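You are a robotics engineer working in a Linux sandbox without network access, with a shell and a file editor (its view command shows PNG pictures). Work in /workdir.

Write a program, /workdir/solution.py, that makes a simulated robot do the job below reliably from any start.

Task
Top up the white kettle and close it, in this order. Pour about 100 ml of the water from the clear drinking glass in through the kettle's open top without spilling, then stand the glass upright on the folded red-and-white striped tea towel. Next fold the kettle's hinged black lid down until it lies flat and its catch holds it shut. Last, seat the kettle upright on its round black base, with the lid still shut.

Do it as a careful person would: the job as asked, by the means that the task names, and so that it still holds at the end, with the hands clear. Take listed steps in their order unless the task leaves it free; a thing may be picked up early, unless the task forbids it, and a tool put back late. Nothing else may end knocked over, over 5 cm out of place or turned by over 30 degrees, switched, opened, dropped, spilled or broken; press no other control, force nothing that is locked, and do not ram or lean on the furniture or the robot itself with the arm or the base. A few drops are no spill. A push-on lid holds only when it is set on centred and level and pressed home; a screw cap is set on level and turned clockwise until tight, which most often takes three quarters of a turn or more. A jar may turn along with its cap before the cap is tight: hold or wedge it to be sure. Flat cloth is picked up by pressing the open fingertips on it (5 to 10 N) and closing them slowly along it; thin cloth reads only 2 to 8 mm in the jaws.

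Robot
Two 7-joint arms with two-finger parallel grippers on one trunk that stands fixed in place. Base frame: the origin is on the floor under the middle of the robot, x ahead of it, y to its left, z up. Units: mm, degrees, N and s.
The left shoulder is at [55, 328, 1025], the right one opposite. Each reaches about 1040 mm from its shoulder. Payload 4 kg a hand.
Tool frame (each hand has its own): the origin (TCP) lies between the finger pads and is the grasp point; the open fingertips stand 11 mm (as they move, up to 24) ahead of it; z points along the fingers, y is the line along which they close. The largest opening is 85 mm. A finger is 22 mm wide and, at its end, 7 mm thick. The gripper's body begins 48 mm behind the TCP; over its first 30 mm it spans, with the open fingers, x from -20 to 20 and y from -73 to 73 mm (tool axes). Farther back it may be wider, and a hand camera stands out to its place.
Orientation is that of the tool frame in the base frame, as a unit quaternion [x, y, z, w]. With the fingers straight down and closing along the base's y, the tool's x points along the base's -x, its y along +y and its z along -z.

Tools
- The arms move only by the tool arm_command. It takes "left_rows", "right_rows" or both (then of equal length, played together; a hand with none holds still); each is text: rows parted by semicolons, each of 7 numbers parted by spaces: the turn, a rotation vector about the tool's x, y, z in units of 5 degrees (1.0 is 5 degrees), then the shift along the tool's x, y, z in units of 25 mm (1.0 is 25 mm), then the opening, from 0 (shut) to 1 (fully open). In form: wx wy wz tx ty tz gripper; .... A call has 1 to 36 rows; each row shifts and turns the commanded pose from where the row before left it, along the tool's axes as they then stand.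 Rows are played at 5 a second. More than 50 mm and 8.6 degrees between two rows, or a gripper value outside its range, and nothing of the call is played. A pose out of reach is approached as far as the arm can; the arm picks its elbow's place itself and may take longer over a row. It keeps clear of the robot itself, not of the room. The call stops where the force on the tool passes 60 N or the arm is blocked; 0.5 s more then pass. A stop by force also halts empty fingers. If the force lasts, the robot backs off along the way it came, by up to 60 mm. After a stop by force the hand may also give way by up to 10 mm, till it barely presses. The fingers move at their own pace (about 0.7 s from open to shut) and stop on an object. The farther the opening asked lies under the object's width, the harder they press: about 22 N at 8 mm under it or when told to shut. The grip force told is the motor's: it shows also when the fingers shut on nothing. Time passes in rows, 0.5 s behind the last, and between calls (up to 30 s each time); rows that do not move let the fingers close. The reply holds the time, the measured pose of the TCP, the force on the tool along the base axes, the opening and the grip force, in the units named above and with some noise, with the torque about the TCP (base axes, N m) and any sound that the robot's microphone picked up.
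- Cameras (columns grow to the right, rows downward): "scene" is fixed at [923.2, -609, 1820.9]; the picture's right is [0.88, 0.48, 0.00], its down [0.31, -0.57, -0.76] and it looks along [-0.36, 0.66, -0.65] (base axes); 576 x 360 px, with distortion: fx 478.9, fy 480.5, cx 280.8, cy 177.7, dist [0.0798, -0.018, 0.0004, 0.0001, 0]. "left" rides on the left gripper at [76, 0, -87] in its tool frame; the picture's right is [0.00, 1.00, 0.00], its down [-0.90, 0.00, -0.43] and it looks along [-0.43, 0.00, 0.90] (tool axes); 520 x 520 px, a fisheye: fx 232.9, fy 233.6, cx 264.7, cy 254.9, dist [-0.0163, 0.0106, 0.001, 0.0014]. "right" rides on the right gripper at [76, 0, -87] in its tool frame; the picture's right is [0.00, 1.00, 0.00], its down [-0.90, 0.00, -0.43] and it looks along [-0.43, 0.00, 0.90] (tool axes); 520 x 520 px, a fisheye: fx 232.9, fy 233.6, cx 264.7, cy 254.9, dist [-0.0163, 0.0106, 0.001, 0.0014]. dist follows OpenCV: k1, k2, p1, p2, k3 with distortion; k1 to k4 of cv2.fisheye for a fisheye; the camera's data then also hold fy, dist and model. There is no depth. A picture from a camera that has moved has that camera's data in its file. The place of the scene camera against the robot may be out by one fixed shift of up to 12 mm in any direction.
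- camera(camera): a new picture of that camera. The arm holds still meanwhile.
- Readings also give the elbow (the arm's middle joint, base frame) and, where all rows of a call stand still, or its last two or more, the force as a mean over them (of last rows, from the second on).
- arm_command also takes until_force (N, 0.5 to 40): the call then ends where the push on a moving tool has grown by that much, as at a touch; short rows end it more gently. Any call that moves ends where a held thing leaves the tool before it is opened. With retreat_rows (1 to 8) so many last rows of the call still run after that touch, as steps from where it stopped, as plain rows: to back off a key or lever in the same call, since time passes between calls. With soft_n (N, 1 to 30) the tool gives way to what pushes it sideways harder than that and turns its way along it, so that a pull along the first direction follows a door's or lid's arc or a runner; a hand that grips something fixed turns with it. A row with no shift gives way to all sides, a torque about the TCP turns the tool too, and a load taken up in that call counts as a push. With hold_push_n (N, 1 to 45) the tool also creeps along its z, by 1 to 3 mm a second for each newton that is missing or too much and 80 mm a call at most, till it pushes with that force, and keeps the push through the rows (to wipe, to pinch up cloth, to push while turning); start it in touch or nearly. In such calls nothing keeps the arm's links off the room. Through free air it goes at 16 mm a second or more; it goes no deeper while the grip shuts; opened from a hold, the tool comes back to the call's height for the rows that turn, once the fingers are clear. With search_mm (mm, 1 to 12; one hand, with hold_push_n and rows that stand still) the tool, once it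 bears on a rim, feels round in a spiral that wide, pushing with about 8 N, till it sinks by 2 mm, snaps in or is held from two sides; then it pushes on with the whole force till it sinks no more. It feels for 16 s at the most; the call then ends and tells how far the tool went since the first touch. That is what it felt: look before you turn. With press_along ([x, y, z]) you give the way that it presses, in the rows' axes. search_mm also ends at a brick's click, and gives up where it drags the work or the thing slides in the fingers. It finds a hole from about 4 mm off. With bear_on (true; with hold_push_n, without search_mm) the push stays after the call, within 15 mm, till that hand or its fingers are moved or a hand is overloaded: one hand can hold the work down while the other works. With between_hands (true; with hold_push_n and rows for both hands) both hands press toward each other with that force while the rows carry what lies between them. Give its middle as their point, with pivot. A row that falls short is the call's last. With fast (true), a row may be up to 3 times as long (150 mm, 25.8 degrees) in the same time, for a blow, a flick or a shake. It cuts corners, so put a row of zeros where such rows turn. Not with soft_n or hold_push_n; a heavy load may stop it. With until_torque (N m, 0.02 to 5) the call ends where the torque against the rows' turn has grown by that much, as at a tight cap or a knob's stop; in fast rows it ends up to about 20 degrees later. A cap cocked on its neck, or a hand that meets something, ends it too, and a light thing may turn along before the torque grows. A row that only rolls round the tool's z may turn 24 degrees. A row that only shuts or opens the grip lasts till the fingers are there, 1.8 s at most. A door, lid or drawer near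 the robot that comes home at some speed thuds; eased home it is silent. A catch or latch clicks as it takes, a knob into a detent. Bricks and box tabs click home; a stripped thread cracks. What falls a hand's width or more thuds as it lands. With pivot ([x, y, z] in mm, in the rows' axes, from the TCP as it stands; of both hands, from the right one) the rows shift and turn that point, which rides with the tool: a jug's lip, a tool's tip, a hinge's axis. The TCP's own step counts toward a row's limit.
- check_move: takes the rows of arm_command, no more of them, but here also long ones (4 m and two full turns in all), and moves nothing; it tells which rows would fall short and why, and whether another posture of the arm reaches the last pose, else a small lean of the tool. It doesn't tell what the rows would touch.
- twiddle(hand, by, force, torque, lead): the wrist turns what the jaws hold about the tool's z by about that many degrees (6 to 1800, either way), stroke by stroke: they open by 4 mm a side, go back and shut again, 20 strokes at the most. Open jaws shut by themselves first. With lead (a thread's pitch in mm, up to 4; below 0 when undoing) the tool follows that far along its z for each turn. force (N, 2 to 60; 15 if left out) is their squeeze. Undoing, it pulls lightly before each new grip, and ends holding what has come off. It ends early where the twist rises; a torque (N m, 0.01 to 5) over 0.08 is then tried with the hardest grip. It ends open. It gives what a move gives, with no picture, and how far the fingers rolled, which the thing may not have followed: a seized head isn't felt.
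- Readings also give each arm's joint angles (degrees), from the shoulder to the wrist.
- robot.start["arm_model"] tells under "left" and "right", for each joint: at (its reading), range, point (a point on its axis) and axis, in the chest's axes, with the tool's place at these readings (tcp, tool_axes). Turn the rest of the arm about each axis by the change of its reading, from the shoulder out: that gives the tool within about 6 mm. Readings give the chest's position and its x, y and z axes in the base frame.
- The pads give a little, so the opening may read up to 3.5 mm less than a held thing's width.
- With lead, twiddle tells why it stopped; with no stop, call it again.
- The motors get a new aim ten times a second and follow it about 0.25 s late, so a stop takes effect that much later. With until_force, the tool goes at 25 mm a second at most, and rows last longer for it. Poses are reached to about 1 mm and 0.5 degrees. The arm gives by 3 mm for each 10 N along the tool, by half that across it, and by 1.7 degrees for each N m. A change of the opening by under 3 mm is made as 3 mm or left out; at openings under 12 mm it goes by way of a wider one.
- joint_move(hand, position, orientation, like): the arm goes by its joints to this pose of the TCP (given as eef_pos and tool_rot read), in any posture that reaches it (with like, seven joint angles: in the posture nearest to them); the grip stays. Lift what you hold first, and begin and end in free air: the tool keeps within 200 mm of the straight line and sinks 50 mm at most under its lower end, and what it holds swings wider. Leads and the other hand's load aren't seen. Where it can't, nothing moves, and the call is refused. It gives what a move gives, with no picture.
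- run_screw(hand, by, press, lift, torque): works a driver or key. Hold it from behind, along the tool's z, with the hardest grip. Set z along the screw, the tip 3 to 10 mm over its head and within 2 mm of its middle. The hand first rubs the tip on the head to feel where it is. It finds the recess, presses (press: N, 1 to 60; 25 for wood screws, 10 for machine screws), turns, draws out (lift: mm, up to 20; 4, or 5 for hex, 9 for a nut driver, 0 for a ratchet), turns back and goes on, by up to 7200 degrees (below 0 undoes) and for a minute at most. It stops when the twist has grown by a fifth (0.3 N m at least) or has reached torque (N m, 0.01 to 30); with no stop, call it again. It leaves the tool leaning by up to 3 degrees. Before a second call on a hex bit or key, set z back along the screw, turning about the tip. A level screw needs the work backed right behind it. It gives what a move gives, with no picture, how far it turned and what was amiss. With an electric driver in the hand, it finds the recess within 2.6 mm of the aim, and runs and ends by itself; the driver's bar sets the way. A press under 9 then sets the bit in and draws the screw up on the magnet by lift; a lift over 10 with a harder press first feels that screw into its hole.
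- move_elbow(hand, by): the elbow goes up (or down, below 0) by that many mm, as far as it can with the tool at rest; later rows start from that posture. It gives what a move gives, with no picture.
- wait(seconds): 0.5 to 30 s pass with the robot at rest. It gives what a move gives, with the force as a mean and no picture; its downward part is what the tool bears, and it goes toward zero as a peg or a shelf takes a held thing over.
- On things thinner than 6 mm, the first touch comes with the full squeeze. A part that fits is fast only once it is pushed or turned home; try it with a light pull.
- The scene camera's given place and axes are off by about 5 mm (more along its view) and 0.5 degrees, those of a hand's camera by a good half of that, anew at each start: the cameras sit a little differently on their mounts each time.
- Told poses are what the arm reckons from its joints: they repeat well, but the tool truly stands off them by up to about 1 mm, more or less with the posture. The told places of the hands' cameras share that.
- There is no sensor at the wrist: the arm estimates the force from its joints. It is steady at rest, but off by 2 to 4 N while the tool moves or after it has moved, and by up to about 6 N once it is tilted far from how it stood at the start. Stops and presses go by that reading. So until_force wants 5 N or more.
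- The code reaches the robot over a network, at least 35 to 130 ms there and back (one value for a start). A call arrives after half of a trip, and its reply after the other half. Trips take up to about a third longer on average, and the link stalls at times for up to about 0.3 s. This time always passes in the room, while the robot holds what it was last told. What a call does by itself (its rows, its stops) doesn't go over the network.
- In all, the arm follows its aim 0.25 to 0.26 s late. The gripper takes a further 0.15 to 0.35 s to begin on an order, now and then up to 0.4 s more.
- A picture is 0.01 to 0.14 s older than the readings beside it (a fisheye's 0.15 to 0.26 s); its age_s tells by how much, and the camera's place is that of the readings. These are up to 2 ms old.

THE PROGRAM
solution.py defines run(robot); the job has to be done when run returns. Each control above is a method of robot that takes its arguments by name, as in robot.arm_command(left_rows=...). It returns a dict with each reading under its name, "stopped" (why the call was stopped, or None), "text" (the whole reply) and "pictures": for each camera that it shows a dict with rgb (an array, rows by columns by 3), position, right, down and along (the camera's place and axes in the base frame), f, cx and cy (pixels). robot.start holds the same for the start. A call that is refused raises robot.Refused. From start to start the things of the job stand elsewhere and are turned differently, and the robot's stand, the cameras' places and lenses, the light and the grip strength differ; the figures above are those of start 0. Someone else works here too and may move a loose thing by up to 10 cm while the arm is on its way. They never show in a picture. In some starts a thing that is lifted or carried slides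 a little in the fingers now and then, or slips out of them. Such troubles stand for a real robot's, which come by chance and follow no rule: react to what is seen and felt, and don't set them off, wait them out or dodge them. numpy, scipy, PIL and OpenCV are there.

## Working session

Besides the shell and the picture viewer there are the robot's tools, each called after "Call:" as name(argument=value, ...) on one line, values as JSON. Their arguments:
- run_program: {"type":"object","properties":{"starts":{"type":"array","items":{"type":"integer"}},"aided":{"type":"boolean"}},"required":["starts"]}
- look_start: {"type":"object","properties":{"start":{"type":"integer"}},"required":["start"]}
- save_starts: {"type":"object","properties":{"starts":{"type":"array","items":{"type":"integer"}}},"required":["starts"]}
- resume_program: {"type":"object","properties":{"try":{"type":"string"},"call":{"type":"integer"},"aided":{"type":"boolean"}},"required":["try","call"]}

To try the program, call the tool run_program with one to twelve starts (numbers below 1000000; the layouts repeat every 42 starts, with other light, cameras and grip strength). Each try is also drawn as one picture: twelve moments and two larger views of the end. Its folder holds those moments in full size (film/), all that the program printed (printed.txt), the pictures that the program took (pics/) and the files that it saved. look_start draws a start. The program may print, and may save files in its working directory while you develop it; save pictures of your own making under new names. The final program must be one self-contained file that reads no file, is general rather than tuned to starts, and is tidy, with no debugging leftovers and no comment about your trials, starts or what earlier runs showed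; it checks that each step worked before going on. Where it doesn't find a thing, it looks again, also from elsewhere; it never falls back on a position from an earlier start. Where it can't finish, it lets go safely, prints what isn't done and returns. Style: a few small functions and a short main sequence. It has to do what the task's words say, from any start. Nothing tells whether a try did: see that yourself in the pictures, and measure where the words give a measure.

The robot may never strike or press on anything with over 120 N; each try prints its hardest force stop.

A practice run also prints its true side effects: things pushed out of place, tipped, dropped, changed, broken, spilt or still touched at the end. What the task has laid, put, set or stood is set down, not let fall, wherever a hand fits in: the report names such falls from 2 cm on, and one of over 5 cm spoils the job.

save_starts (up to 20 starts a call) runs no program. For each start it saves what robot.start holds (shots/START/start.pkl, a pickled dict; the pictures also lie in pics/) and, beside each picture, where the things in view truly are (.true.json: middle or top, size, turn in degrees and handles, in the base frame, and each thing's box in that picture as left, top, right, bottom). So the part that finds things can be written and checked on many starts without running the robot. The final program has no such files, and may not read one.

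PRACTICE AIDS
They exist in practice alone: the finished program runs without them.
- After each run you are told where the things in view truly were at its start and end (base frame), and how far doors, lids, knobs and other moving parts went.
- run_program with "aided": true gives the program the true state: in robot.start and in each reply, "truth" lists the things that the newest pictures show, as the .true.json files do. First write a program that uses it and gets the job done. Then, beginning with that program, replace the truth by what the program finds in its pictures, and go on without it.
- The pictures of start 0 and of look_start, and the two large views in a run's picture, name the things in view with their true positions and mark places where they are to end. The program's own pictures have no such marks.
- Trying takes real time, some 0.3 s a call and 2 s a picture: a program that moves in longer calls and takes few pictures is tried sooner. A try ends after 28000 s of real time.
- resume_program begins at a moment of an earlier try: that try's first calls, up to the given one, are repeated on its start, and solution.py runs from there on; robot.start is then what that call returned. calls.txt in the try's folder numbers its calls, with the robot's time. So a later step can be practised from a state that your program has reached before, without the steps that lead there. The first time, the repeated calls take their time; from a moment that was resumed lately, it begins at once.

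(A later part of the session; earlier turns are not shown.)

```bash
cd /workdir/dev; cat p1.py p2a.py p2b.py
```

```text
"""Top up the kettle from the glass, stand the glass on the towel, shut the lid, seat the kettle.

Units are mm and degrees. A pose is a 4 x 4 matrix in the base frame. A thing's own frame has its
origin under the middle of its foot and z up; the kettle's x points to its handle.
"""
import copy
import functools
import heapq
import itertools

import cv2
import numpy as np
from scipy.ndimage import binary_erosion
from scipy.optimize import least_squares
from scipy.spatial import cKDTree
from scipy.spatial.transform import Rotation

UP = np.array([0.0, 0.0, 1.0])
WORKTOP = 910.0
OPEN = 85.0
UPPER_ARM, FOREARM, HAND = 420.0, 314.0, 310.0


class Unfinished(Exception):
    """A step could not be done."""


# ---------------------------------------------------------------- geometry

def heading(yaw):
    return np.array([np.cos(np.radians(yaw)), np.sin(np.radians(yaw)), 0.0])


def bearing(vector):
    return np.degrees(np.arctan2(vector[1], vector[0]))


def unit(vectors):
    return vectors / np.linalg.norm(vectors, axis=-1, keepdims=True)


def pose(point=(0, 0, 0), turn=(0, 0, 0)):
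    """The pose at a point, turned by a rotation vector."""
    result = np.eye(4)
    result[:3, :3], result[:3, 3] = cv2.Rodrigues(np.radians(np.array(turn, float)))[0], point
    return result


def turn_of(transform):
    return np.degrees(Rotation.from_matrix(transform[:3, :3]).as_rotvec())


def tool(point, yaw, pitch, roll=0):
    """A tool pose that points along yaw, pitched down, with the camera on top before the roll."""
    return pose(point, yaw * UP) @ pose(turn=(0, 90 + pitch, 0)) @ pose(turn=(180 + roll) * UP)


def turned(transform, turn, about):
    return pose(about, turn) @ pose(-about) @ transform


def placed(transform, points):
    """Points of a frame in the outer frame; a stack of poses gives a stack of point sets."""
    return points @ transform[..., :3, :3].swapaxes(-1, -2) + transform[..., None, :3, 3]


def carried(transform, spheres):
    """Spheres, as rows of centre and radius, in the outer frame."""
    return np.c_[placed(transform, spheres[:, :3]), spheres[:, 3]]


def blend(poses, mm, degrees, least=1):
    """The straight way through the poses, in steps no longer than given."""
    steps = [poses[0]]
    for a, b in zip(poses, poses[1:]):
        shift, turn = b[:3, 3] - a[:3, 3], turn_of(b @ np.linalg.inv(a))
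        count = int(np.ceil(max(np.linalg.norm(shift) / mm, np.linalg.norm(turn) / degrees, least, 1)))
        for part in np.arange(1, count + 1) / count:
            steps.append(pose(part * shift) @ turned(a, part * turn, a[:3, 3]))
    return np.array(steps)


def apart(a, b):
    """The distance and the angle between two poses."""
    return np.linalg.norm(b[:3, 3] - a[:3, 3]), np.linalg.norm(turn_of(b @ np.linalg.inv(a)))


def wrist_of(poses):
    return poses[..., :3, 3] - HAND * poses[..., :3, 2]


def line(corners, step=10):
    corners = np.array(corners, float)
    return np.vstack([np.linspace(a, b, 1 + int(np.linalg.norm(b - a) / step), endpoint=False)
                      for a, b in zip(corners, corners[1:])] + [corners[-1]])


def ring(radius, height, count):
    angles = np.linspace(0, 2 * np.pi, count, endpoint=False)
    return np.column_stack([radius * np.cos(angles), radius * np.sin(angles), np.full(count, height)])


def lathe(*profile, step=10):
    """Points on a round surface with the given (radius, height) profile."""
    return np.vstack([ring(r, z, 1 + int(2 * np.pi * r / step)) for r, z in line(profile, step)])


def grid(*axes):
    return np.stack(np.meshgrid(*axes, indexing="ij"), -1).astype(float)


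def ball_joint(rotations, last):
    """The angles about z, y and z that give each rotation, going on from the last angles without a jump."""
    first = np.degrees(np.arctan2(rotations[:, 1, 2], rotations[:, 0, 2]))
    third = np.degrees(np.arctan2(rotations[:, 2, 1], -rotations[:, 2, 0]))
    flips = np.unwrap([last[0], *first], period=180)[1:] - first
    second = np.degrees(np.arccos(rotations[:, 2, 2].clip(-1, 1))) * np.cos(np.radians(flips))
    return np.column_stack([first + flips, second, np.unwrap([last[2], *(third + flips)], period=360)[1:]])


# ---------------------------------------------------------------- the arm

class Arm:
    def __init__(self, robot, hand):
        self.robot, self.hand, self.reply = robot, hand, robot.start
        self.model = robot.start["arm_model"][hand]
        self.chest = np.array(robot.start["chest position"])
        self.shoulder = self.chain(self.joints)[1][1]
        upright = np.linalg.inv(self.chain(np.zeros(7))[0])
        self.senses = np.sign([turn_of(self.chain(joints)[0] @ upright).sum() for joints in np.eye(7)])
        self.opening = OPEN
        self.cameras = {hand: (), "scene": ()}
        self.other = None
        self.heard_click = False
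        self.load = self.first_grip = None

    def call(self, control, **arguments):
        self.reply = getattr(self.robot, control)(**arguments)
        self.heard_click |= "click" in self.reply["text"]

    def read(self, name):
        return np.array(self.reply[f"{self.hand}_{name}"])

    @property
    def joints(self):
        return self.read("joint angles")

    @property
    def width(self):
        return self.read("gripper_width")

    @property
    def weight(self):
        return -self.read("ft_force")[2]

    @property
    def holding(self):
        return self.load and self.load[0]

    @property
    def hooks(self):
        return self.holding == "kettle"

    @property
    def pose(self):
        return pose(self.read("eef_pos"), np.degrees(Rotation.from_quat(self.read("tool_rot")).as_rotvec()))

    def chain(self, joints):
        """The tool's pose and a point of each joint at the given joint angles."""
        motion, points = pose(self.chest), []
        for angle, at, point, axis in zip(joints, *(self.model[key] for key in ("at", "point", "axis"))):
            points.append((motion @ [*point, 1])[:3])
            motion = motion @ turned(np.eye(4), (angle - at) * unit(np.array(axis)), np.array(point))
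        rest = pose(self.model["tcp"])
        rest[:3, :3] = np.transpose(self.model["tool_axes"])
        return motion @ rest, np.array(points)

    @property
    def body(self):
        """Spheres that fill the arm and its hand."""
        limb = line([self.shoulder, self.read("elbow"), wrist_of(self.pose)], 50)
        return np.vstack([np.insert(limb, 3, 60, axis=1), carried(self.pose, hand_spheres(self.width))])

    def elbow_for(self, wrists, lean):
        """Where the elbow stands when it leans that far to the right of straight up."""
        span = np.linalg.norm(wrists - self.shoulder, axis=-1, keepdims=True)
        out = (wrists - self.shoulder) / span
        right = unit(np.cross(out, UP))
        along = np.minimum((UPPER_ARM ** 2 - FOREARM ** 2 + span ** 2) / (2 * span), UPPER_ARM)
        side = np.cos(np.radians(lean)) * np.cross(right, out) + np.sin(np.radians(lean)) * right
        return self.shoulder + along * out + np.sqrt(UPPER_ARM ** 2 - along ** 2) * side

    @property
    def lean(self):
        leans = np.arange(-120, 121, 10)
        return leans[np.linalg.norm(self.elbow_for(wrist_of(self.pose), leans[:, None]) - self.read("elbow"), axis=1).argmin()]

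    def postures(self, poses, leans, joints):
        """The joint angles for close tool poses and their leans, going on from the given angles."""
        wrists = wrist_of(poses)
        elbows = self.elbow_for(wrists, leans)
        upper, fore = unit(elbows - self.shoulder), unit(wrists - elbows)
        hinge = unit(np.cross(upper, fore))
        upper_axes, fore_axes = (np.stack([np.cross(hinge, limb), hinge, limb], -1) for limb in (upper, fore))
        hand, last = fore_axes.swapaxes(1, 2) @ poses[:, :3, :3] * [-1, -1, 1], joints * self.senses
        bend = np.degrees(np.arccos(np.sum(upper * fore, 1)))
        return np.column_stack([ball_joint(upper_axes, last[:3]), bend, ball_joint(hand, last[4:])]) * self.senses

    def allows(self, postures):
        """Whether the joints keep some degrees from the ends of their ranges, or get no nearer to them."""
        low, high = np.transpose(self.model["range"]) + np.outer([1, -1], [10, 1, 50, 1, 10, 1, 10])
        return np.all((np.minimum(low, self.joints - 3) < postures) & (postures < np.maximum(high, self.joints + 3)))

    def take(self, poses, postures, step_size=20):
        """Go along a leg by the joints: unlike rows, that leaves the elbow no freedom to wander."""
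        last = self.joints
        for index, (step, joints) in enumerate(zip(poses, postures), 1):
            if index == len(poses) or (abs(joints[5]) > 5 and np.abs(postures[index] - last).max() > step_size):
                try:
                    self.call("joint_move", hand=self.hand, position=step[:3, 3].tolist(), like=joints.tolist(),
                              orientation=Rotation.from_matrix(step[:3, :3]).as_quat().tolist())
                    self.check(self.reply["stopped"])
                except self.robot.Refused:
                    print(' REFUSED', end='')
                    self.go([step], 15, 4)
                last = joints

    def guide(self, poses):
        """Go through the poses in small steps by the joints, with the elbow leaning as it does."""
        poses = blend(poses, 12, 4)
        self.take(poses[1:], self.postures(poses, self.lean, self.joints)[1:], 8)

    def unwind(self, end):
        """Go straight to a posture by the joints, in free air."""
        for joints in np.linspace(self.joints, end, 2 + int(np.abs(end - self.joints).max() / 45))[1:]:
            self.take([self.chain(joints)[0]], [joints])

    def rows(self, steps):
        moves = np.linalg.inv(steps[:-1]) @ steps[1:]
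        rows = [np.r_[turn_of(move) / 5, move[:3, 3] / 25, self.opening / OPEN] for move in moves]
        return {f"{self.hand}_rows": ";".join(" ".join(f"{value:.4f}" for value in row) for row in rows)}

    def follow(self, poses, mm=40, degrees=7, **options):
        """Move through the poses. Gives the reason if the arm stopped early."""
        steps = blend([self.pose, *poses], mm, degrees)[1:]
        for first in range(0, len(steps), 35):
            part = np.array([self.pose, *steps[first:first + 35]])
            self.call("arm_command", **self.rows(part), **options)
            if self.reply["stopped"] or "out of reach" in self.reply["text"]:
                return self.reply["stopped"] or "out of reach"
        return None

    def holds(self):
        """Whether the glass keeps the fingers apart; the hooked kettle does not tell in that way."""
        return self.load[0] != "glass" or self.width > 62

    def check(self, stop):
        """Any stop is a failure, unless it was only for a load that shifted in the fingers."""
        if stop and not ("left the tool" in stop and (not self.load or self.holds())):
            raise Unfinished(f"the arm stopped: {stop}")

    def go(self, poses, mm=40, degrees=7):
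        for goal in poses:
            for _ in range(4):
                stop = self.follow([goal], mm, degrees)
                self.check(stop)
                if not stop:
                    break

    def glide(self, poses, mm):
        """Move through close poses without a halt, unless the load shifts."""
        for _ in range(4):
            stop = self.follow(poses, mm)
            self.check(stop)
            if not stop:
                return
            poses = poses[np.argmin([sum(apart(self.pose, step)) for step in poses]):]

    def grip(self, opening):
        """Set the opening and give the width that the fingers reached."""
        self.opening = opening
        self.follow([self.pose])
        return self.width

    def look(self):
        """The pictures of the hand's and the scene's camera, once the arm is at rest."""
        self.call("wait", seconds=0.7)
        body = np.vstack([self.body, self.other.body])
        return [Picture(self.robot.camera(camera=name)["pictures"][name], body, *learnt)
                for name, learnt in self.cameras.items()]


# ---------------------------------------------------------------- pictures

FISHEYE_ANGLE = 1.09
NO_SPHERES = np.zeros((0, 4))


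def hidden(eye, points, spheres):
    """Whether each point lies behind one of the spheres."""
    rays, centres = points - eye, spheres[:, :3] - eye
    along = unit(rays) @ centres.T
    touching = np.sqrt(np.abs(np.sum(centres ** 2, 1) - spheres[:, 3] ** 2))
    return np.any((touching < along) & (along < np.linalg.norm(rays, axis=-1, keepdims=True)), -1)


class Picture:
    """A picture with its camera's pose; the spheres of the robot's own body may block its view."""

    def __init__(self, data, body=NO_SPHERES, error=np.zeros(6), granite=0):
        self.data, self.granite = data, granite
        self.told = pose(data["position"])
        self.told[:3, :3] = np.column_stack([data["right"], data["down"], data["along"]])
        self.camera = self.told @ pose(error[:3], error[3:])
        self.eye = self.camera[:3, 3]
        self.body = body[np.linalg.norm(body[:, :3] - self.eye, axis=1) > body[:, 3]]
        self.colour = np.log(cv2.GaussianBlur(data["rgb"].astype(np.float32), (0, 0), 0.7) + 25)
        self.light = self.colour.mean(2)

    def project(self, points):
        x, y, z = np.moveaxis((points - self.eye) @ self.camera[:3, :3], -1, 0)
        k, off_axis = self.data["dist"], np.hypot(x, y) + 1e-9
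        if self.data["model"] == "fisheye":
            angle = np.arctan2(off_axis, z)
            radius = np.where(angle < FISHEYE_ANGLE, angle * np.polyval([*k[::-1], 1], angle ** 2), 9)
        else:
            slope = np.minimum(off_axis / np.maximum(z, 1e-6), 1.5)
            radius = slope * np.polyval([k[4], k[1], k[0], 1], slope ** 2)
        return np.stack([self.data["cx"] + self.data["f"] * radius * x / off_axis,
                         self.data["cy"] + self.data["fy"] * radius * y / off_axis], -1)

    def sample(self, image, points):
        """The image's values where rows of points appear; zero outside it."""
        return cv2.remap(image, self.project(points).astype(np.float32), None, cv2.INTER_LINEAR)

    def sees(self, points, spheres):
        """Whether each point is in the picture, and behind neither the robot nor one of the spheres."""
        pixels = self.project(points)
        inside = np.all((pixels > 3) & (pixels < np.subtract(self.light.shape[::-1], 4)), -1)
        return inside & ~hidden(self.eye, points, np.vstack([self.body, spheres]))

    def speckle(self):
        """How strongly each place is speckled like the granite, which reads about 1."""
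        xx, yy, xy = (cv2.Sobel(self.light, -1, *order) for order in ((2, 0), (0, 2), (1, 1)))
        spots = cv2.medianBlur(np.clip(400 * np.sqrt(np.abs(xx * yy - xy * xy)), 0, 255).astype(np.uint8), 11)
        return spots.astype(np.float32) / np.percentile(spots, 96)

    def traits(self):
        """Brightness, redness and blueness of each place against the granite's, and its speckle."""
        red, green, blue = np.moveaxis(cv2.GaussianBlur(self.colour, (0, 0), 1.5) - self.granite, -1, 0)
        return np.dstack([green, red - green, blue - green, self.speckle])

    def coolness(self):
        return 3 * (self.traits[..., 2] - self.traits[..., 1])

def worktop_middle(scene):
    """The middle of the granite around the reddest patch, which is the towel."""
    plane = grid(np.arange(0, 1300, 5), np.arange(-1200, 1200, 5), [WORKTOP])[:, :, 0]
    _, redness, blueness, speckle = np.moveaxis(scene.sample(scene.traits, plane), -1, 0)
    granite = cv2.blur(speckle, (11, 11)) > 0.45
    red = cv2.blur(redness + np.minimum(blueness, 0), (21, 21)) * (cv2.blur(1.0 * granite, (61, 61)) > 0.15)
    towel = plane.reshape(-1, 3)[red.argmax()]
    return plane[granite & (np.linalg.norm(plane - towel, axis=2) < 550)].mean(0)


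def overview(arm, middle):
    """Three tool poses high over the worktop that look at it from different sides."""
    yaw, distance = bearing(middle - arm.shoulder), np.hypot(*(middle - arm.shoulder)[:2])
    point = middle - 150 * heading(yaw) + 400 * UP
    pitch = np.interp(distance, [550, 770], [68, 45])
    return [tool(point + 80 * side * heading(yaw + 90), yaw + 10 * side, pitch, -40 * side) for side in (0, -1, 1)]


def grain(picture, plane):
    """The fine pattern that the picture shows on the worktop's plane, with unit contrast."""
    flat = picture.sample(picture.light, plane)
    fine = cv2.GaussianBlur(flat, (0, 0), 1) - cv2.GaussianBlur(flat, (0, 0), 3)
    speckled = picture.sample(picture.speckle, plane) > 0.3
    return speckled * np.clip(fine / np.sqrt(cv2.GaussianBlur(fine ** 2, (0, 0), 3) + 1e-4), -2, 2)


def matches(first, second, plane):
    """Places on the plane where the two pictures show the same patch of granite."""
    a, b = grain(first, plane), grain(second, plane)
    pairs = []
    for row, column in itertools.product(range(26, len(a) - 26, 14), repeat=2):
        fit = cv2.matchTemplate(b[row - 26:row + 27, column - 26:column + 27],
                                a[row - 10:row + 11, column - 10:column + 11], cv2.TM_CCOEFF_NORMED)
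        if fit.max() > 0.65 and np.sum(fit > 0.5 * fit.max()) < 22:
            fine = cv2.resize(fit, None, fx=9, fy=9, interpolation=cv2.INTER_CUBIC)
            shift = (np.array(np.unravel_index(fine.argmax(), fine.shape)) - 148) / 9
            pairs.append([plane[row, column], plane[row, column] + (plane[1, 1] - plane[0, 0]) * [*shift, 0]])
    return np.reshape(pairs, (-1, 2, 3))


def camera_errors(pictures, plane):
    """How the hand's and the scene's camera sit off their told places: so that all views of the granite agree."""
    found = [(views, matches(*views, plane)) for views in itertools.combinations(pictures, 2)]

    def on_worktop(picture, points, errors):
        error = errors[:6] if picture.data["model"] == "fisheye" else errors[6:]
        camera = picture.told @ pose(error[:3], error[3:])
        rays = placed(camera @ np.linalg.inv(picture.told), points) - camera[:3, 3]
        return (camera[:3, 3] + rays * (WORKTOP - camera[2, 3]) / rays[:, 2:])[:, :2]

    def misfit(errors):
        gaps = [on_worktop(a, pairs[:, 0], errors) - on_worktop(b, pairs[:, 1], errors) for (a, b), pairs in found]
        return np.r_[np.vstack(gaps).ravel(), errors / np.repeat([3, 0.3, 9, 0.5], 3)]

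    rough = least_squares(misfit, np.zeros(12), loss="cauchy", f_scale=5).x
    return least_squares(misfit, rough, loss="cauchy", f_scale=0.7).x.reshape(2, 6)


def bare_worktop(pictures, plane):
    """Where on the plane two pictures agree on the granite's pattern."""
    grains = [grain(picture, plane) for picture in pictures]
    agreement = np.max([cv2.blur(a * b, (15, 15)) for a, b in itertools.combinations(grains, 2)], 0)
    return cv2.morphologyEx((agreement > 0.4).astype(np.uint8), cv2.MORPH_OPEN, np.ones((15, 15), np.uint8)) > 0


def find_walls(plane, bare, shoulder):
    """The worktop's two long edges that meet at a right angle away from the robot, as normals and distances."""
    normals = ring(1, 0, 720)
    outline = plane[bare & ~binary_erosion(bare, border_value=1)] @ normals.T
    edges = np.percentile(plane[bare][::9] @ normals.T, 98, axis=0) + np.arange(0, 60, 2)[:, None]
    votes = np.array([np.exp(-((outline - edge) / 6) ** 2).sum(0) for edge in edges])
    length, distance = votes.max(0), edges[votes.argmax(0), np.arange(len(normals))]
    length[normals @ shoulder > distance] = 0
    corner = np.argmax(length + np.roll(length, 180))
    walls = [wall for wall in (corner, corner - 180) if length[wall] > 20]
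    return normals[walls], distance[walls]
```

```bash
cd /workdir/dev; cat p3.py
```

```text
# ---------------------------------------------------------------- the things

GLASS_TOP, GLASS_RADIUS = 92.0, 39.0
KETTLE_TOP, MOUTH_RADIUS = 196.0, 61.0
HINGE, LID_OPEN = np.array([63.0, 0.0, 199.0]), 82.0
HANDLE = line([(66, 0, 178), (108, 0, 178), (126, 0, 158), (126, 0, 55), (108, 0, 35), (78, 0, 35)])
TOWEL_TOP, BASE_FLOOR, BASE_TOP, BASE_RADIUS = 17.0, 17.0, 23.0, 89.5
STAR = 11 * np.vstack([np.eye(3), -np.eye(3)])


def lid_frame(angle):
    """The lid's frame in the kettle's; it lies along -x from the hinge."""
    return pose(HINGE, (0, angle, 0))


def lid_shape(angle):
    lid = lathe((61, 0), (20, 12), (12, 28)) - [61, 0, 0]
    return placed(lid_frame(angle), lid[lid[:, 0] > -110])


MAST = line([(-30, 0, 900), (-30, 0, 1600)], 25)
SWITCH = line([(78, 0, 20), (115, 0, 20)]) @ pose(turn=59 * UP)[:3, :3]
SHAPES = {"kettle": np.vstack([lathe((78, 0), (78, 20), (MOUTH_RADIUS, KETTLE_TOP)),
                               line([(-64, 0, 165), (-81, 0, KETTLE_TOP)]),
                               (np.vstack([HANDLE, SWITCH])[:, None] + STAR).reshape(-1, 3)]),
          "glass": lathe((34, 0), (GLASS_RADIUS + 1, GLASS_TOP)),
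          "towel": grid(np.arange(-80, 81, 16), np.arange(-80, 81, 16), [TOWEL_TOP]).reshape(-1, 3),
          "base": lathe((BASE_RADIUS, 0), (BASE_RADIUS, BASE_TOP)),
          "bottle": lathe((31, 0), (31, 130), (18, 165), (18, 188)),
          "tin": lathe((37, 0), (37, 82))}


class World(dict):
    """The pose of each thing by its name, with the walls, the robot's resting parts and the lid's angle."""

    def __init__(self, walls, own_body, tiles=None):
        self.walls, self.own_body, self.tiles = walls, own_body, tiles
        self.lid_angle, self.fill = LID_OPEN, 0

    def shape(self, name):
        return np.vstack([SHAPES[name], lid_shape(self.lid_angle)]) if name == "kettle" else SHAPES[name]

    def but(self, **poses):
        """A copy in which the named things stand elsewhere."""
        other = copy.copy(self)
        other.update(poses)
        return other


# ---------------------------------------------------------------- planning

ENOUGH, LEAST = 25.0, 5.0
SHOULDER_TORQUE = 35.3
LEANS = np.array([0, 20, -20, 40, -40, 60, -60, 80, -80])


def hand_spheres(opening):
    half = opening / 2
    paired = np.array([(0, half + 4, 8, 10), (0, half + 5, -12, 11), (0, half + 10, -35, 15),
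                       (0, 30 + 0.55 * half, -62, 21), (0, 14, -105, 36), (50, 22, -162, 28)])
    single = [(0, 0, -70, 22), (76, 0, -97, 26), (0, 0, -140, 40), (0, 0, -180, 40), (0, 0, -220, 40),
              (0, 0, -260, 42), (0, 0, -HAND, 55)]
    return np.vstack([paired, paired * [1, -1, 1, 1], single])


class Room:
    """Tells by how many mm a way keeps clear of the things, the walls and the ends of the arm's reach and strength."""

    def __init__(self, arm, world, without=(), held=None, opening=OPEN):
        self.arm, self.walls, self.spheres = arm, world.walls, hand_spheres(opening)
        name, grip = held or (None, None)
        self.kettle_in_hand = grip[:3, 3] if name == "kettle" else None
        if held and name not in without:
            load = placed(grip, world.shape(name)[::5 if name == "glass" else 13])
            self.spheres = np.vstack([self.spheres, np.c_[load, np.zeros(len(load))]])
        self.things = cKDTree(np.vstack([world.own_body] + [
            placed(world[other], world.shape(other)) for other in world if other not in (name, *without)]))

    def clearance(self, points):
        walls = np.min(self.walls[1] - points @ self.walls[0].T, -1, initial=np.inf)
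        return np.min([self.things.query(points, distance_upper_bound=110)[0], walls], 0)

    def strength(self, poses, elbows):
        """The torque that the second joint has to spare where it bears the kettle, at 20 mm for each N m."""
        if self.kettle_in_hand is None:
            return np.inf
        foot = placed(poses, self.kettle_in_hand[None])
        arms = [(point - self.arm.shoulder)[..., :2] for point in (elbows, wrist_of(poses)[:, None], poses[:, None, :3, 3], foot)]
        moment = sum(weight * arm for weight, arm in zip((19.5, 19.4, 10.4, 15.0), arms)) / 1000
        spare = SHOULDER_TORQUE - np.sum(moment * unit(arms[0]), -1)
        return np.where(foot[..., 2] > WORKTOP + 35, LEAST + 20 * spare, np.inf)

    def margins(self, poses, leans, by_rows=False):
        """The margin at each pose for each lean. In rows the elbow drifts with the wrist, most if that is straight."""
        wrists = wrist_of(poses)[:, None]
        span = np.linalg.norm(wrists - self.arm.shoulder, axis=-1)
        reach = np.minimum(UPPER_ARM + FOREARM - span, span - 250) + 0 * leans
        if reach.min() < -10:
            return reach
        elbows = self.arm.elbow_for(wrists, leans[..., None])
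        bend = np.degrees(np.arccos(np.sum(unit(wrists - elbows) * poses[:, None, :3, 2], -1).clip(-1, 1)))
        limb = np.concatenate([np.linspace(wrists, elbows, 5)[1:], [elbows + by_rows * (wrists - wrists[0])]])
        limb = np.minimum(self.clearance(limb), limb[..., 2] - WORKTOP) - np.reshape([45, 45, 50, 65, 65], (-1, 1, 1))
        centres = placed(poses, self.spheres[:, :3])
        hand = np.minimum(self.clearance(centres), centres[..., 2] - WORKTOP + 15) - self.spheres[:, 3]
        wrist = np.minimum(2 * (115 - bend), 8 + bend if by_rows else np.inf)
        return np.min(np.broadcast_arrays(reach, wrist, limb.min(0), hand.min(1, keepdims=True),
                                          self.strength(poses, elbows)), 0)

    def scores(self, plan):
        """The plan's least margin for each lean of the elbow."""
        return self.margins(blend(plan, 25, 12), LEANS, by_rows=True).min(0)

    def best_score(self, plans):
        best = -np.inf
        for plan in plans.values():
            if best < ENOUGH:
                best = max(best, self.scores(plan).max())
        return min(best, ENOUGH)

    def detours(self, start, goal):
        """States above and around the ends and the middle of a way."""
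        middle = blend([start[0], goal[0]], np.inf, np.inf, 2)[1]
        for place, lean, up in itertools.product((start[0], middle, goal[0]), {start[1], goal[1]}, (0, 80, 170, 270)):
            ahead, out = (heading(bearing(way)) for way in (place[:3, 2], place[:3, 3] - self.arm.shoulder))
            for shift in (0 * out, -110 * ahead, -200 * out, 130 * out):
                yield pose(shift + up * UP) @ place, lean
        for place, swing, up in itertools.product((start, goal), (-40, 40), (0, 170)):
            yield pose(up * UP) @ place[0], place[1] + swing

    def leg(self, start, end):
        """The close poses from one (pose, lean) state to another, with their leans and margins."""
        poses = blend([start[0], end[0]], 25, 5, abs(end[1] - start[1]) / 5)
        leans = np.linspace(start[1], end[1], len(poses))[:, None]
        return poses, leans, self.margins(poses, leans)

    def route(self, start, joints, plan, lean):
        """The shortest and clearest legs to a plan's start, after which the joints can follow it; None if there are none."""
        arm, goal = self.arm, (plan[0], lean)
        least = min(LEAST, *(self.leg(end, end)[2].min() - 3 for end in (start, goal)))
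        states = [start, goal] + [via for via in self.detours(start, goal) if self.leg(via, via)[2].min() > LEAST]
        places = np.array([np.r_[place[:3, 3], wrist_of(place), 3 * lean] for place, lean in states])
        lengths = np.linalg.norm(places[:, None] - places, axis=2) + 60 * (1 - np.eye(len(states)))
        queue, reached, best = [], {}, (np.inf, None)

        def branch(here, cost, joints, legs):
            for there in set(range(1, len(states))) - {here}:
                estimate = cost + lengths[here, there] + lengths[there, 1]
                heapq.heappush(queue, (estimate, len(queue), id(legs), cost, here, there, joints, legs))

        branch(0, 0, joints, [])
        for _ in range(600):
            if not queue or queue[0][0] > 0.8 * best[0]:
                break
            *_, cost, here, there, joints, legs = heapq.heappop(queue)
            poses, leans, margins = self.leg(states[here], states[there])
            postures = arm.postures(poses, leans, joints)
            cost += lengths[here, there] * (1 + np.mean(np.maximum(2 * ENOUGH - margins, 0) ** 2) / 400)
            node = (there, *np.sign(postures[-1, [1, 5]]))
            if margins.min() > least and arm.allows(postures) and cost < reached.get(node, np.inf):
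                reached[node], legs = cost, legs + [(poses[1:], postures[1:])]
                branch(there, cost, postures[-1], legs)
                if there == 1 and cost < best[0] and self.suits(plan, lean, postures[-1]):
                    best = cost, legs
        return best[1]

    def suits(self, plan, lean, joints):
        """Whether the joints can follow the plan. An open, level hand needs its wrist bent upward, to turn its load later."""
        picking = self.arm.opening == OPEN and plan[0][2, 2] > -0.52 and len(plan) > 1
        return not (picking and joints[5] > 0) and self.arm.allows(self.arm.postures(blend(plan, 25, 5), lean, joints))


def ranked(room, plans, start):
    """The keys and leans of the plans that are clear and suit the joints; the clearest and nearest come first."""
    choices, tried = [], []
    for key, plan in plans.items():
        mm, degrees = apart(start, plan[0])
        for lean, score in zip(LEANS, room.scores(plan)):
            if score > LEAST:
                effort = mm / 150 + degrees / 30 + abs(lean) / 40
                choices.append((min(score, ENOUGH) * (1 - effort / 40) + min(score, 1.5 * ENOUGH) / 10, key, lean))
    for _, key, lean in sorted(choices, key=lambda choice: -choice[0]):
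        joints = room.arm.postures(plans[key][0][None], lean, np.zeros(7))[0]
        flipped = joints - [0, 0, 0, 0, np.copysign(180, joints[4]), 2 * joints[5], np.copysign(180, joints[6])]
        if tried.count(key) < 2 and (room.suits(plans[key], lean, joints) or room.suits(plans[key], lean, flipped)):
            tried.append(key)
            yield key, lean


YAWS = range(-180, 180, 10)
CAMERA = np.array([76.0, 0.0, -87.0])
PINCH_OPENING, HOOK_OPENING = 38.0, 60.0
GLASS_GRIPS = {15: (55, 6), 30: (32, 5)}


def glass_grip(pitch):
    """The glass's pose in the tool; a steeper hand takes it nearer to its rim."""
    under_rim, short = GLASS_GRIPS[pitch]
    return np.linalg.inv(tool((-short, 0, GLASS_TOP - under_rim), 0, pitch))


def kettle_grip(side):
    """The kettle's pose in the tool: one finger hooks under the handle's bend, the other backs its bar."""
    return np.linalg.inv(tool((125.5, 14 * side, 121), 90 * side, 10, 50 * side))


def view_plans(world, point, load=None):
    """Poses that look at the point past the kettle; a load stays upright."""
    if load:
        views = [pose(point + 150 * UP - 230 * heading(yaw), yaw * UP) @ np.linalg.inv(load[1]) for yaw in YAWS]
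    else:
        views = [tool(point + rise * UP - back * heading(yaw), yaw, pitch)
                 for yaw in YAWS for pitch, back, rise in ((30, 230, 160), (35, 150, 130), (60, 60, 170))]
    spheres = blockers(world, "glass")
    spheres = spheres * (np.linalg.norm((spheres[:, :3] - point)[:, :2], axis=1).min(initial=np.inf) > 40)
    return {key: [view] for key, view in enumerate(views) if not hidden(placed(view, CAMERA[None]), point, spheres)}


def take_plans(world, grip):
    plans = {}
    for yaw in YAWS:
        grasp = pose(world["glass"][:3, 3], yaw * UP) @ np.linalg.inv(grip)
        plans[yaw] = [pose(-80 * heading(yaw) + 10 * UP) @ grasp, grasp, pose(50 * UP) @ grasp]
    return plans


def pouring(world, grip, yaw, side, tilt):
    """The tool's pose with the glass tilted sideways and its lip just past the mouth's middle."""
    toward = heading(yaw + 90 * side)
    height = KETTLE_TOP + np.interp(tilt, [0, 35, 60], [125, 98, 72])
    lip = world["kettle"][:3, 3] + 10 * toward + height * UP
    upright = pose(lip - GLASS_RADIUS * toward - GLASS_TOP * UP, yaw * UP)
    return turned(upright, tilt * np.cross(UP, toward), lip) @ np.linalg.inv(grip)


def pour_plans(world, grip):
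    plans = {}
    for yaw, side in itertools.product(YAWS, (1, -1)):
        tilts = [pouring(world, grip, yaw, side, tilt) for tilt in (0, 25, 50, 77)]
        plans[yaw, side] = [pose(-110 * heading(yaw) + 10 * UP) @ tilts[0], *tilts]
    return plans


def stand_plans(world, grip):
    plans = {}
    for yaw in YAWS:
        down = pose(world["towel"][:3, 3] + TOWEL_TOP * UP, yaw * UP) @ np.linalg.inv(grip)
        back = -heading(yaw)
        plans[yaw] = [pose(80 * back + 90 * UP) @ down, pose(20 * UP) @ down, down, pose(75 * back + 20 * UP) @ down]
    return plans


def pinch_plans(world, goal):
    """Pinch the kettle's handle or rim, where the hand clears the lid, and slide the kettle to the goal."""
    kettle, hand, lid = world["kettle"], hand_spheres(PINCH_OPENING), cKDTree(lid_shape(world.lid_angle))
    pinches = [tool((120, 0, 165), 180, pitch) for pitch in (20, 40)]
    pinches += [tool((105, 0, 176), yaw, pitch) for yaw, pitch in ((180, 70), (0, 70), (0, 50))]
    for spot, side, pitch in itertools.product((-135, -115, -95, -75, 75, 95, 115, 135), (90, -90), (45, 60, 80)):
        pinches.append(tool(54 * heading(spot) + 5 * heading(spot + side) + (KETTLE_TOP - 12) * UP, spot + side, pitch))
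    ways = [(pose(60 * UP) @ pinch, pinch) for pinch in pinches]
    if apart(kettle, goal)[0] < 20:
        bars = [tool((126, 0, 100), yaw, 10) for yaw in range(80, 281, 25)]
        ways += [(bar @ pose(-60 * UP), bar @ pose(5 * UP)) for bar in bars]
    plans = {}
    for key, (ready, pinch) in enumerate(ways):
        if np.min(lid.query(placed(blend([ready, pinch], 10, 90), hand[:, :3]))[0] - hand[:, 3]) > 8:
            plans[key] = [kettle @ ready, *blend([kettle, goal], 25, 10) @ pinch, goal @ ready]
    return plans


def lid_plans(world):
    """From the side, the shut fingertips follow the back of the lid down, beside its knob."""
    plans = {}
    for side, yaw, pitch in itertools.product((1, -1), (70, 90, 110, 135, 160), (25, 35, 50)):
        def pushing(angle, gap):
            tip = lid_frame(angle) @ [-86, -28 * side, gap, 1]
            return world["kettle"] @ tool(tip[:3], yaw * side, pitch) @ pose(-18 * UP)

        ready = pushing(LID_OPEN, 42)
        arc = [pushing(angle, 18) for angle in np.linspace(LID_OPEN, 12, 7)]
        plans[side, yaw, pitch] = [ready @ pose(-90 * UP), ready, *arc, pushing(0, 18), pushing(0, 78)]
    return plans


def hook_plan(world, side):
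    hooked = world["kettle"] @ np.linalg.inv(kettle_grip(side))
    low = pose(-14 * UP) @ hooked
    return [low @ pose(-70 * UP), low, hooked, pose(95 * UP) @ hooked]


def seat_plans(arm, world, grip, short):
    """Come down short of a base that is too far off for the arm's strength, and go on just over its rim."""
    base, plans = world["base"][:3, 3], {}
    inward = short * heading(bearing(arm.shoulder - base))
    for yaw in range(-180, 180, 5):
        seated = pose(base + BASE_FLOOR * UP, yaw * UP) @ np.linalg.inv(grip)
        plans[yaw] = [pose(shift) @ seated for shift in (inward + 85 * UP, inward + 14 * UP, 14 * UP, 0 * UP)]
    return plans


def seat_score(arm, world, grip):
    """How well the kettle can be seated with that grip, and how far short of the base it then comes down."""
    room = Room(arm, world, ("base",), ("kettle", grip), HOOK_OPENING)
    scores = {short: room.best_score(seat_plans(arm, world, grip, short)) for short in (0, 15, 30, 45, 60)}
    return max((min(score, 20) - short / 2 - 50 * (score < 3 * LEAST), short) for short, score in scores.items())


def hook_score(arm, world, side):
    return Room(arm, world, ("kettle",), ("kettle", kettle_grip(side))).best_score({side: hook_plan(world, side)})


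def lid_score(arm, world):
    return Room(arm, world, ("kettle",), opening=0).best_score(lid_plans(world)) if world.lid_angle else ENOUGH


def pour_score(arm, world, pitch):
    grip = glass_grip(pitch)
    return Room(arm, world, (), ("glass", grip), 76).best_score(pour_plans(world, grip))


def glass_score(arm, world, pitch):
    """How well the glass can be taken and stood with the hand at that pitch."""
    room, grip = Room(arm, world, ("glass", "towel")), glass_grip(pitch)
    return min(room.best_score(take_plans(world, grip)), room.best_score(stand_plans(world, grip)))


def can_slide(arm, world, stages):
    """Whether the kettle keeps clear of the other things on its way, and can be pinched for each stroke."""
    room = Room(arm, world, ("kettle",), opening=PINCH_OPENING)
    clear = room.clearance(placed(blend(stages, 15, 8), SHAPES["kettle"])).min(1)
    return clear.min() > min(clear[0] - 2, 10) and all(
        room.best_score(pinch_plans(world.but(kettle=start), end)) > 2 * LEAST for start, end in zip(stages, stages[1:]))


def next_stroke(arm, world, score):
    """The first stroke toward the place where the kettle scores best, for the least turning and drawing nearer."""
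    kettle = world["kettle"]
    best, stroke, inward = score(world), None, (arm.shoulder - kettle[:3, 3]) * [1, 1, 0]
    pulls = [pull for pull in (0, 60, 120, 180) if not pull or np.linalg.norm(inward) - pull > 600]
    for cost, turn, pull in sorted((4 + abs(turn) / 25 + pull / 30, turn, pull)
                                   for turn in range(-165, 166, 15) for pull in pulls if turn or pull):
        drawn, spun = pose(pull * unit(inward)) @ kettle, kettle @ pose(turn=turn * UP)
        goal = drawn @ pose(turn=turn * UP)
        if ENOUGH - cost > best and (value := score(world.but(kettle=goal)) - cost) > best:
            for way in ([kettle, drawn, goal], [kettle, spun, goal]) if turn and pull else ([kettle, goal],):
                if can_slide(arm, world, stages := blend(way, 75, 61)):
                    best, stroke = value, np.linalg.inv(kettle) @ stages[1]
                    break
    return stroke
```

```bash
cd /workdir/dev; cat p2c.py p2d.py
```

```text
# ---------------------------------------------------------------- finding the things
# An edge is three rows: a point, the way from it to the brighter side, and the surface's normal. It shows
# where the view grazes that surface; a border between colours has a zero normal and shows from all sides.

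def round_edges(profile, bright=1, step=6):
    """The outline of a round surface; the profile gives radius, height and the normal's rise."""
    return np.vstack([np.stack([ring(r, z, 48), -bright * normals, normals], 1) for r, z, rise in line(profile, step)
                      for normals in [ring(*heading(rise)[:2], 48)]])


def border(points, toward_bright):
    return np.stack(np.broadcast_arrays(points, toward_bright, 0.0), 1)


def bar_edges(curve, radius):
    """The outline of a dark bar that bends in the xz plane."""
    across = np.cross(unit(np.gradient(curve, axis=0)), [0, 1, 0])
    normals = np.vstack([x * across + [0, y, 0] for x, y, _ in ring(1, 0, 48)])
    return np.stack([np.tile(curve, (48, 1)) + radius * normals, normals, normals], 1)


def moved(transform, edges):
    return edges @ transform[:3, :3].T + np.outer([1, 0, 0], transform[:3, 3])


# For each thing: its traits in a picture, how much they vary, and the outline of what has these traits.
LOOKS = {"kettle": ((0.6, -0.09, 0.05, 0.05), (0.3, 0.06, 0.05, 0.2),
                    [(75, 13.5, -70), (78.5, 20, 0), (77.5, 45, 3), (74, 80, 6), (62, 188, 6)]),
         "towel": ((0, 0.5, 0.03, 0), (9, 0.25, 0.1, 9), [(88, 14, -80), (88, 16, 80)]),
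         "base": ((-0.5, -0.07, 0.07, 0.1), (0.18, 0.04, 0.03, 0.2), [(88, 0, -80), (89.5, 2, 0), (89, 21, 0), (87, 23, 80)]),
         "bottle": ((0.55, -0.33, 0.13, 0), (0.4, 0.1, 0.06, 9), [(30, 0, -80), (31, 3, 0), (31, 135, 0), (18, 165, 80)]),
         "tin": ((-0.1, -0.22, -0.12, 0), (0.4, 0.08, 0.07, 9), [(36, 0, -80), (37, 3, 0), (37, 70, 0), (36, 72, 80)]),
         "glass": ((0.07, -0.08, 0.04, 0.45), (0.14, 0.03, 0.025, 0.2), [(32, 3, -80), (34, 6, 0), (37, 58, 0), (36, 60, 80)])}
ROUND = ("glass", "base")
BY_CHANCE = 0.08


def kettle_edges(lid_angle):
    lid = round_edges([(57.5, -3, -90), (58.5, -1, 0), (57.5, 1, 55), (35, 7, 75), (15, 10, 85)], -1)
    handle = line([(70, 0, 180), (100, 0, 180), (117, 0, 173), (124, 0, 156), (128.5, 0, 71), (120, 0, 51),
                   (100, 0, 42), (85, 0, 42)], 5)
    out = ring(1, 0, 72)
    mouth = out * np.interp(out[:, :1], [-1, -0.97, -0.87], [71, 63, 55.5]) + KETTLE_TOP * UP
    gauge = line([(77.5, 0, 40), (74, 0, 80), (67, 0, 143)], 4)
    return np.vstack([round_edges(LOOKS["kettle"][2], step=4), border(mouth, out), bar_edges(handle, 10.3),
                      moved(lid_frame(lid_angle) @ pose((-61.5, 0, 0)), lid[lid[:, 0, 0] > -44]),
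                      *(moved(pose(turn=(9.6 * side - 102) * UP), border(gauge, (0, side, 0))) for side in (1, -1))])


def exact_edges(name, lid_angle):
    """The edges by which a thing is placed exactly, each kind under the name of the image that shows it."""
    if name == "kettle":
        return {"light": kettle_edges(lid_angle)}
    if name == "towel":
        hem = line([(80, -72, 13), (80, 72, 13)], 12)
        return {"coolness": np.vstack([moved(pose(turn=yaw * UP), border(hem, (depth, 0, 0)))
                                       for yaw in (0, 90, 180, 270) for depth in (3, 6, 9, 12)])}
    dark = outline = LOOKS[name][2]
    if name == "glass":
        dark = [(38.4 + 1.4 * x, GLASS_TOP + 1.4 * y, bearing((x, y)) % 360) for x, y, _ in ring(1, 0, 12)]
    return {"light": round_edges(dark, -1), "coolness": round_edges(outline, 2.2)}


def blockers(world, fitted):
    """Spheres inside the kettle and the glass, which hide what lies behind them."""
    lid = placed(lid_frame(world.lid_angle), np.vstack([ring(38, 4, 9), ring(12, 4, 3)]) - [60, 0, 0])
    inside = {"kettle": np.vstack([[(0, 0, 45, 72), (0, 0, 75, 71), (0, 0, 105, 68), (0, 0, 136, 60)],
                                   np.insert(HANDLE[::2], 3, 8, axis=1), np.insert(lid, 3, 12, axis=1)]),
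              "glass": np.array([(0, 0, 20, 33), (0, 0, 45, 35)]) * (fitted != "glass")}
    return np.vstack([NO_SPHERES] + [carried(world[name], inside[name]) for name in inside if name in world])


def likeness(picture, name):
    """How much each place of the picture looks like the thing, from 0 to 1."""
    traits, spread, _ = LOOKS[name]
    return cv2.blur(np.exp(-np.sum(((picture.traits - traits) / spread) ** 2, 2) / 2), (5, 5)) / 2


def small_moves(axes, sizes, about=np.zeros(3)):
    """All moves with these sizes in mm along the axes 0 to 2, and at 100 mm from the axes 3 to 5 about those."""
    moves = np.array(list(itertools.product(sizes, repeat=len(axes)))) @ np.eye(6)[list(axes)]
    return np.array([pose(about + move[:3], 0.57 * move[3:]) for move in moves]) @ pose(-about)


class Fit:
    """Tells how well poses of a thing lay its edges on those in the pictures; a rough fit goes by its colour."""

    def __init__(self, pictures, world, name, rough=False):
        self.name, self.world = name, world
        if rough:
            self.layers = [(round_edges(LOOKS[name][2]), picture, likeness(picture, name)) for picture in pictures]
        else:
            self.layers = [(edges, picture, getattr(picture, kind))
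                           for kind, edges in exact_edges(name, world.lid_angle).items() for picture in pictures]

    def scores(self, start, moves, blur):
        """The contrast along the edges in view, for each of the small moves in the thing's own frame."""
        spheres, total = blockers(self.world.but(**{self.name: start}), self.name), np.zeros(len(moves))
        for edges, picture, image in self.layers:
            points, _, normals = moved(start, edges).swapaxes(0, 1)
            shown = np.abs(np.sum(unit(points - picture.eye) * normals, 1)) < 0.065
            shown[shown] = picture.sees(points[shown], spheres)
            if shown.any():
                pixel = np.linalg.norm(points[shown] - picture.eye, axis=1, keepdims=True) / picture.data["f"]
                across = np.hypot(blur, pixel) * edges[shown, 1]
                bright, dark = (picture.sample(image, placed(start @ moves, edges[shown, 0] + side * across))
                                for side in (1, -1))
                total += np.sum(np.tanh(2 * (bright - dark)) - BY_CHANCE, 1)
        return total

    def best(self, start, moves, blur, anchor=None):
        """The best score and pose of the moves; each mm from the anchor costs a point."""
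        scores, places = self.scores(start, moves, blur), start @ moves
        if anchor is not None:
            scores -= np.linalg.norm((places - anchor) * [70, 70, 70, 1], axis=(1, 2))
        return scores.max(), places[scores.argmax()]

    def refine(self, start, hanging=False):
        """Climb to the best pose near the start; gives its score too. Only a hanging thing may tilt or rise."""
        place, axes = start, range(6) if hanging else (0, 1) if self.name in ROUND else (0, 1, 5)
        for step in (4, 2, 1, 0.5):
            moves = small_moves(axes, [0, step, -step], hanging * np.array([50, 0, 130]))
            for _ in range(5):
                (score, place), last = self.best(place, moves, max(0.7 * step, 1), start), place
                if np.allclose(place, last):
                    break
        return score, place

    def settle(self, start):
        """The best score and pose of a standing thing within some 20 mm of the start, turned any way."""
        step = 1.5 if self.name == "glass" else 4
        place = self.best(start, small_moves((0, 1), np.arange(-21, 22, step)), 0.7 * step)[1]
        if self.name in ROUND:
            return self.refine(place)
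        moves = small_moves((0, 1), (0, 4, -4))
        turns = best_first(self.best(place @ pose(turn=yaw * UP), moves, 3) for yaw in np.arange(0, 360, 3.75))
        return best_first(self.refine(place) for _, place in turns[:3])[0]


def best_first(found):
    return sorted(found, key=lambda scored: -scored[0])


def candidates(pictures, world, name, tiles, count):
    """The places on the tiles, squares of 60 mm, where the outline of the thing's colour shows best."""
    fit, moves = Fit(pictures, world, name, rough=True), small_moves((0, 1), np.arange(-25, 26, 10))
    blur, found = 0.27 * LOOKS[name][2][1][0], []
    for score, place in best_first(fit.best(pose(tile), moves, blur) for tile in tiles):
        if len(found) < count and all(apart(place, other)[0] > 3 * blur for _, other in found):
            found.append((score, place))
    return found


# ---------------------------------------------------------------- keeping track

SEEN = {"kettle": 160, "towel": 70, "base": 22, "bottle": 45, "tin": 30, "glass": 40}
BYSTANDERS = ("bottle", "tin")
NEARBY = grid(*[np.arange(-120, 121, 60)] * 2, [0]).reshape(-1, 3)


def search(pictures, world, name, tiles, *guesses):
    """The best score and pose of a standing thing on the tiles or near the guesses; a bystander's is rough."""
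    found = candidates(pictures, world, name, tiles, 3)
    if name not in BYSTANDERS:
        found = best_first(map(Fit(pictures, world, name).settle, [*guesses, *(place for _, place in found)]))
    return found[0]


def discover(pictures, world):
    """Place the things by these pictures, a bystander even if little of it shows. Tells whether all were plain."""
    plain = True
    for name, least in SEEN.items():
        score, place = search(pictures, world, name, world.tiles)
        plain &= score > least
        if score > (2 if name in BYSTANDERS else least):
            world[name] = place
    return plain


def follow_up(pictures, world, name):
    """The score and pose of a thing at its known place, or at another nearby that fits clearly better."""
    known = world[name]
    here = (0, known) if name in BYSTANDERS else Fit(pictures, world, name).refine(known)
    if here[0] < 2 * SEEN[name]:
        there = search(pictures, world, name, known[:3, 3] + NEARBY, known)
        if there[0] > 1.2 * here[0] + 10:
            return there
    return here


def read_lid(pictures, world):
    def score(angle):
        trial = world.but()
        trial.lid_angle = angle
        return Fit(pictures, trial, "kettle").best(world["kettle"], np.eye(4)[None], 2)[0] + 15 * (angle == world.lid_angle)

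    return max(np.linspace(0, LID_OPEN, 5), key=score)


def fit_rim(picture, glass):
    """The pose of the held glass, which may have slid along its axis, from the dark line of its rim."""
    lines = np.tanh(3 * cv2.morphologyEx(picture.light, cv2.MORPH_BLACKHAT, np.ones((11, 11))))
    lines, rim = cv2.GaussianBlur(lines, (0, 0), 1), ring(38.3, GLASS_TOP, 120)
    slides = np.array([pose(shift) for shift in itertools.product(range(-7, 8), range(-3, 4), range(-45, 26))])
    for moves in (slides, *[small_moves((0, 1, 2, 4), np.arange(-1, 1.1, 0.5), GLASS_TOP * UP)] * 3):
        places = glass @ moves
        glass = places[picture.sample(lines, placed(places, rim)).sum(1).argmax()]
    return glass


BOWL = np.array([(31.5, 8.0), (37.2, GLASS_TOP)])
VOLUMES = np.arange(5.0, 290.0)
LIP_HEAD = 3.5


def volume_under(glass, levels):
    """The ml that the glass holds up to each level."""
    radii, heights = np.linspace(*BOWL, 85).T
    dry = glass[2, 3] + heights * glass[2, 2] - np.reshape(levels, (-1, 1))
    dry = np.clip(dry / np.hypot(radii * np.hypot(*glass[2, :2]), 0.6), -1, 1)
    return np.trapezoid(radii ** 2 * (np.arccos(dry) - dry * np.sqrt(1 - dry ** 2)), heights) / 1000


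def tilt_to_keep(volume):
    """The tilt at which that much stays in the glass; the flow ends with the water a little over the lip."""
    tilts = np.arange(90, 20, -2)
    kept = [volume_under(pose(turn=(0, tilt, 0)) @ pose(-BOWL[1, 0] * heading(0) - GLASS_TOP * UP), LIP_HEAD)[0]
            for tilt in tilts]
    return np.interp(volume, kept, tilts)


def fill_scores(picture, glass):
    """For each volume, how well the far edge of its surface shows; the water is darker and cooler than the air."""
    low, high = (placed(glass, ring(radius, height, 96)) for radius, height in BOWL)
    levels = np.arange(low[:, 2].min(), high[:, 2].min(), 0.25)
    part = (levels[:, None] - low[:, 2]) / (high - low)[:, 2]
    shore, up = low + part[..., None] * (high - low), 1.3 * unit(high - low)
    far = np.sum(unit(shore - picture.eye) * unit(high - high.mean(0)), -1) > 0.25
    contrast = sum(np.tanh(3 * (picture.sample(image, shore + up) - picture.sample(image, shore - up)))
                   for image in (picture.light, -picture.coolness))
    return np.interp(VOLUMES, volume_under(glass, levels), np.sum(contrast * (far & (0 < part) & (part < 0.93)), 1))


def track_load(arm, world, pictures):
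    """Correct the held thing's place in the hand; a look at the glass also tells of its fill."""
    name, grip = arm.load
    if name == "glass":
        if not arm.holds():
            raise Unfinished("the glass has slipped from the hand")
        world[name] = fit_rim(pictures[0], arm.pose @ arm.first_grip)
        world.fill = world.fill + fill_scores(pictures[0], world[name])
    else:
        fit, hook = Fit(pictures, world, name), np.array([118, 0, 168])
        swings = [arm.pose @ grip @ turned(np.eye(4), part * np.array([-3, 0, 7]), hook) for part in (0, 1, -1)]
        world[name] = best_first(fit.refine(swing, hanging=True) for swing in swings)[0][1]
    arm.load = name, np.linalg.inv(arm.pose) @ world[name]


def observe(arm, world, target=None):
    """Look, and correct the places of the load, the target and whatever has been moved. Tells if the target showed."""
    pictures, shown = arm.look(), False
    if arm.load:
        track_load(arm, world, pictures)
    for name in world:
        if name != arm.holding:
            score, place = follow_up(pictures, world, name)
            if score > SEEN[name] and (name == target or apart(place, world[name])[0] > 25):
                world[name] = place
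                shown |= name == target
    if shown and target == "kettle":
        world.lid_angle = read_lid(pictures, world)
    return shown
```

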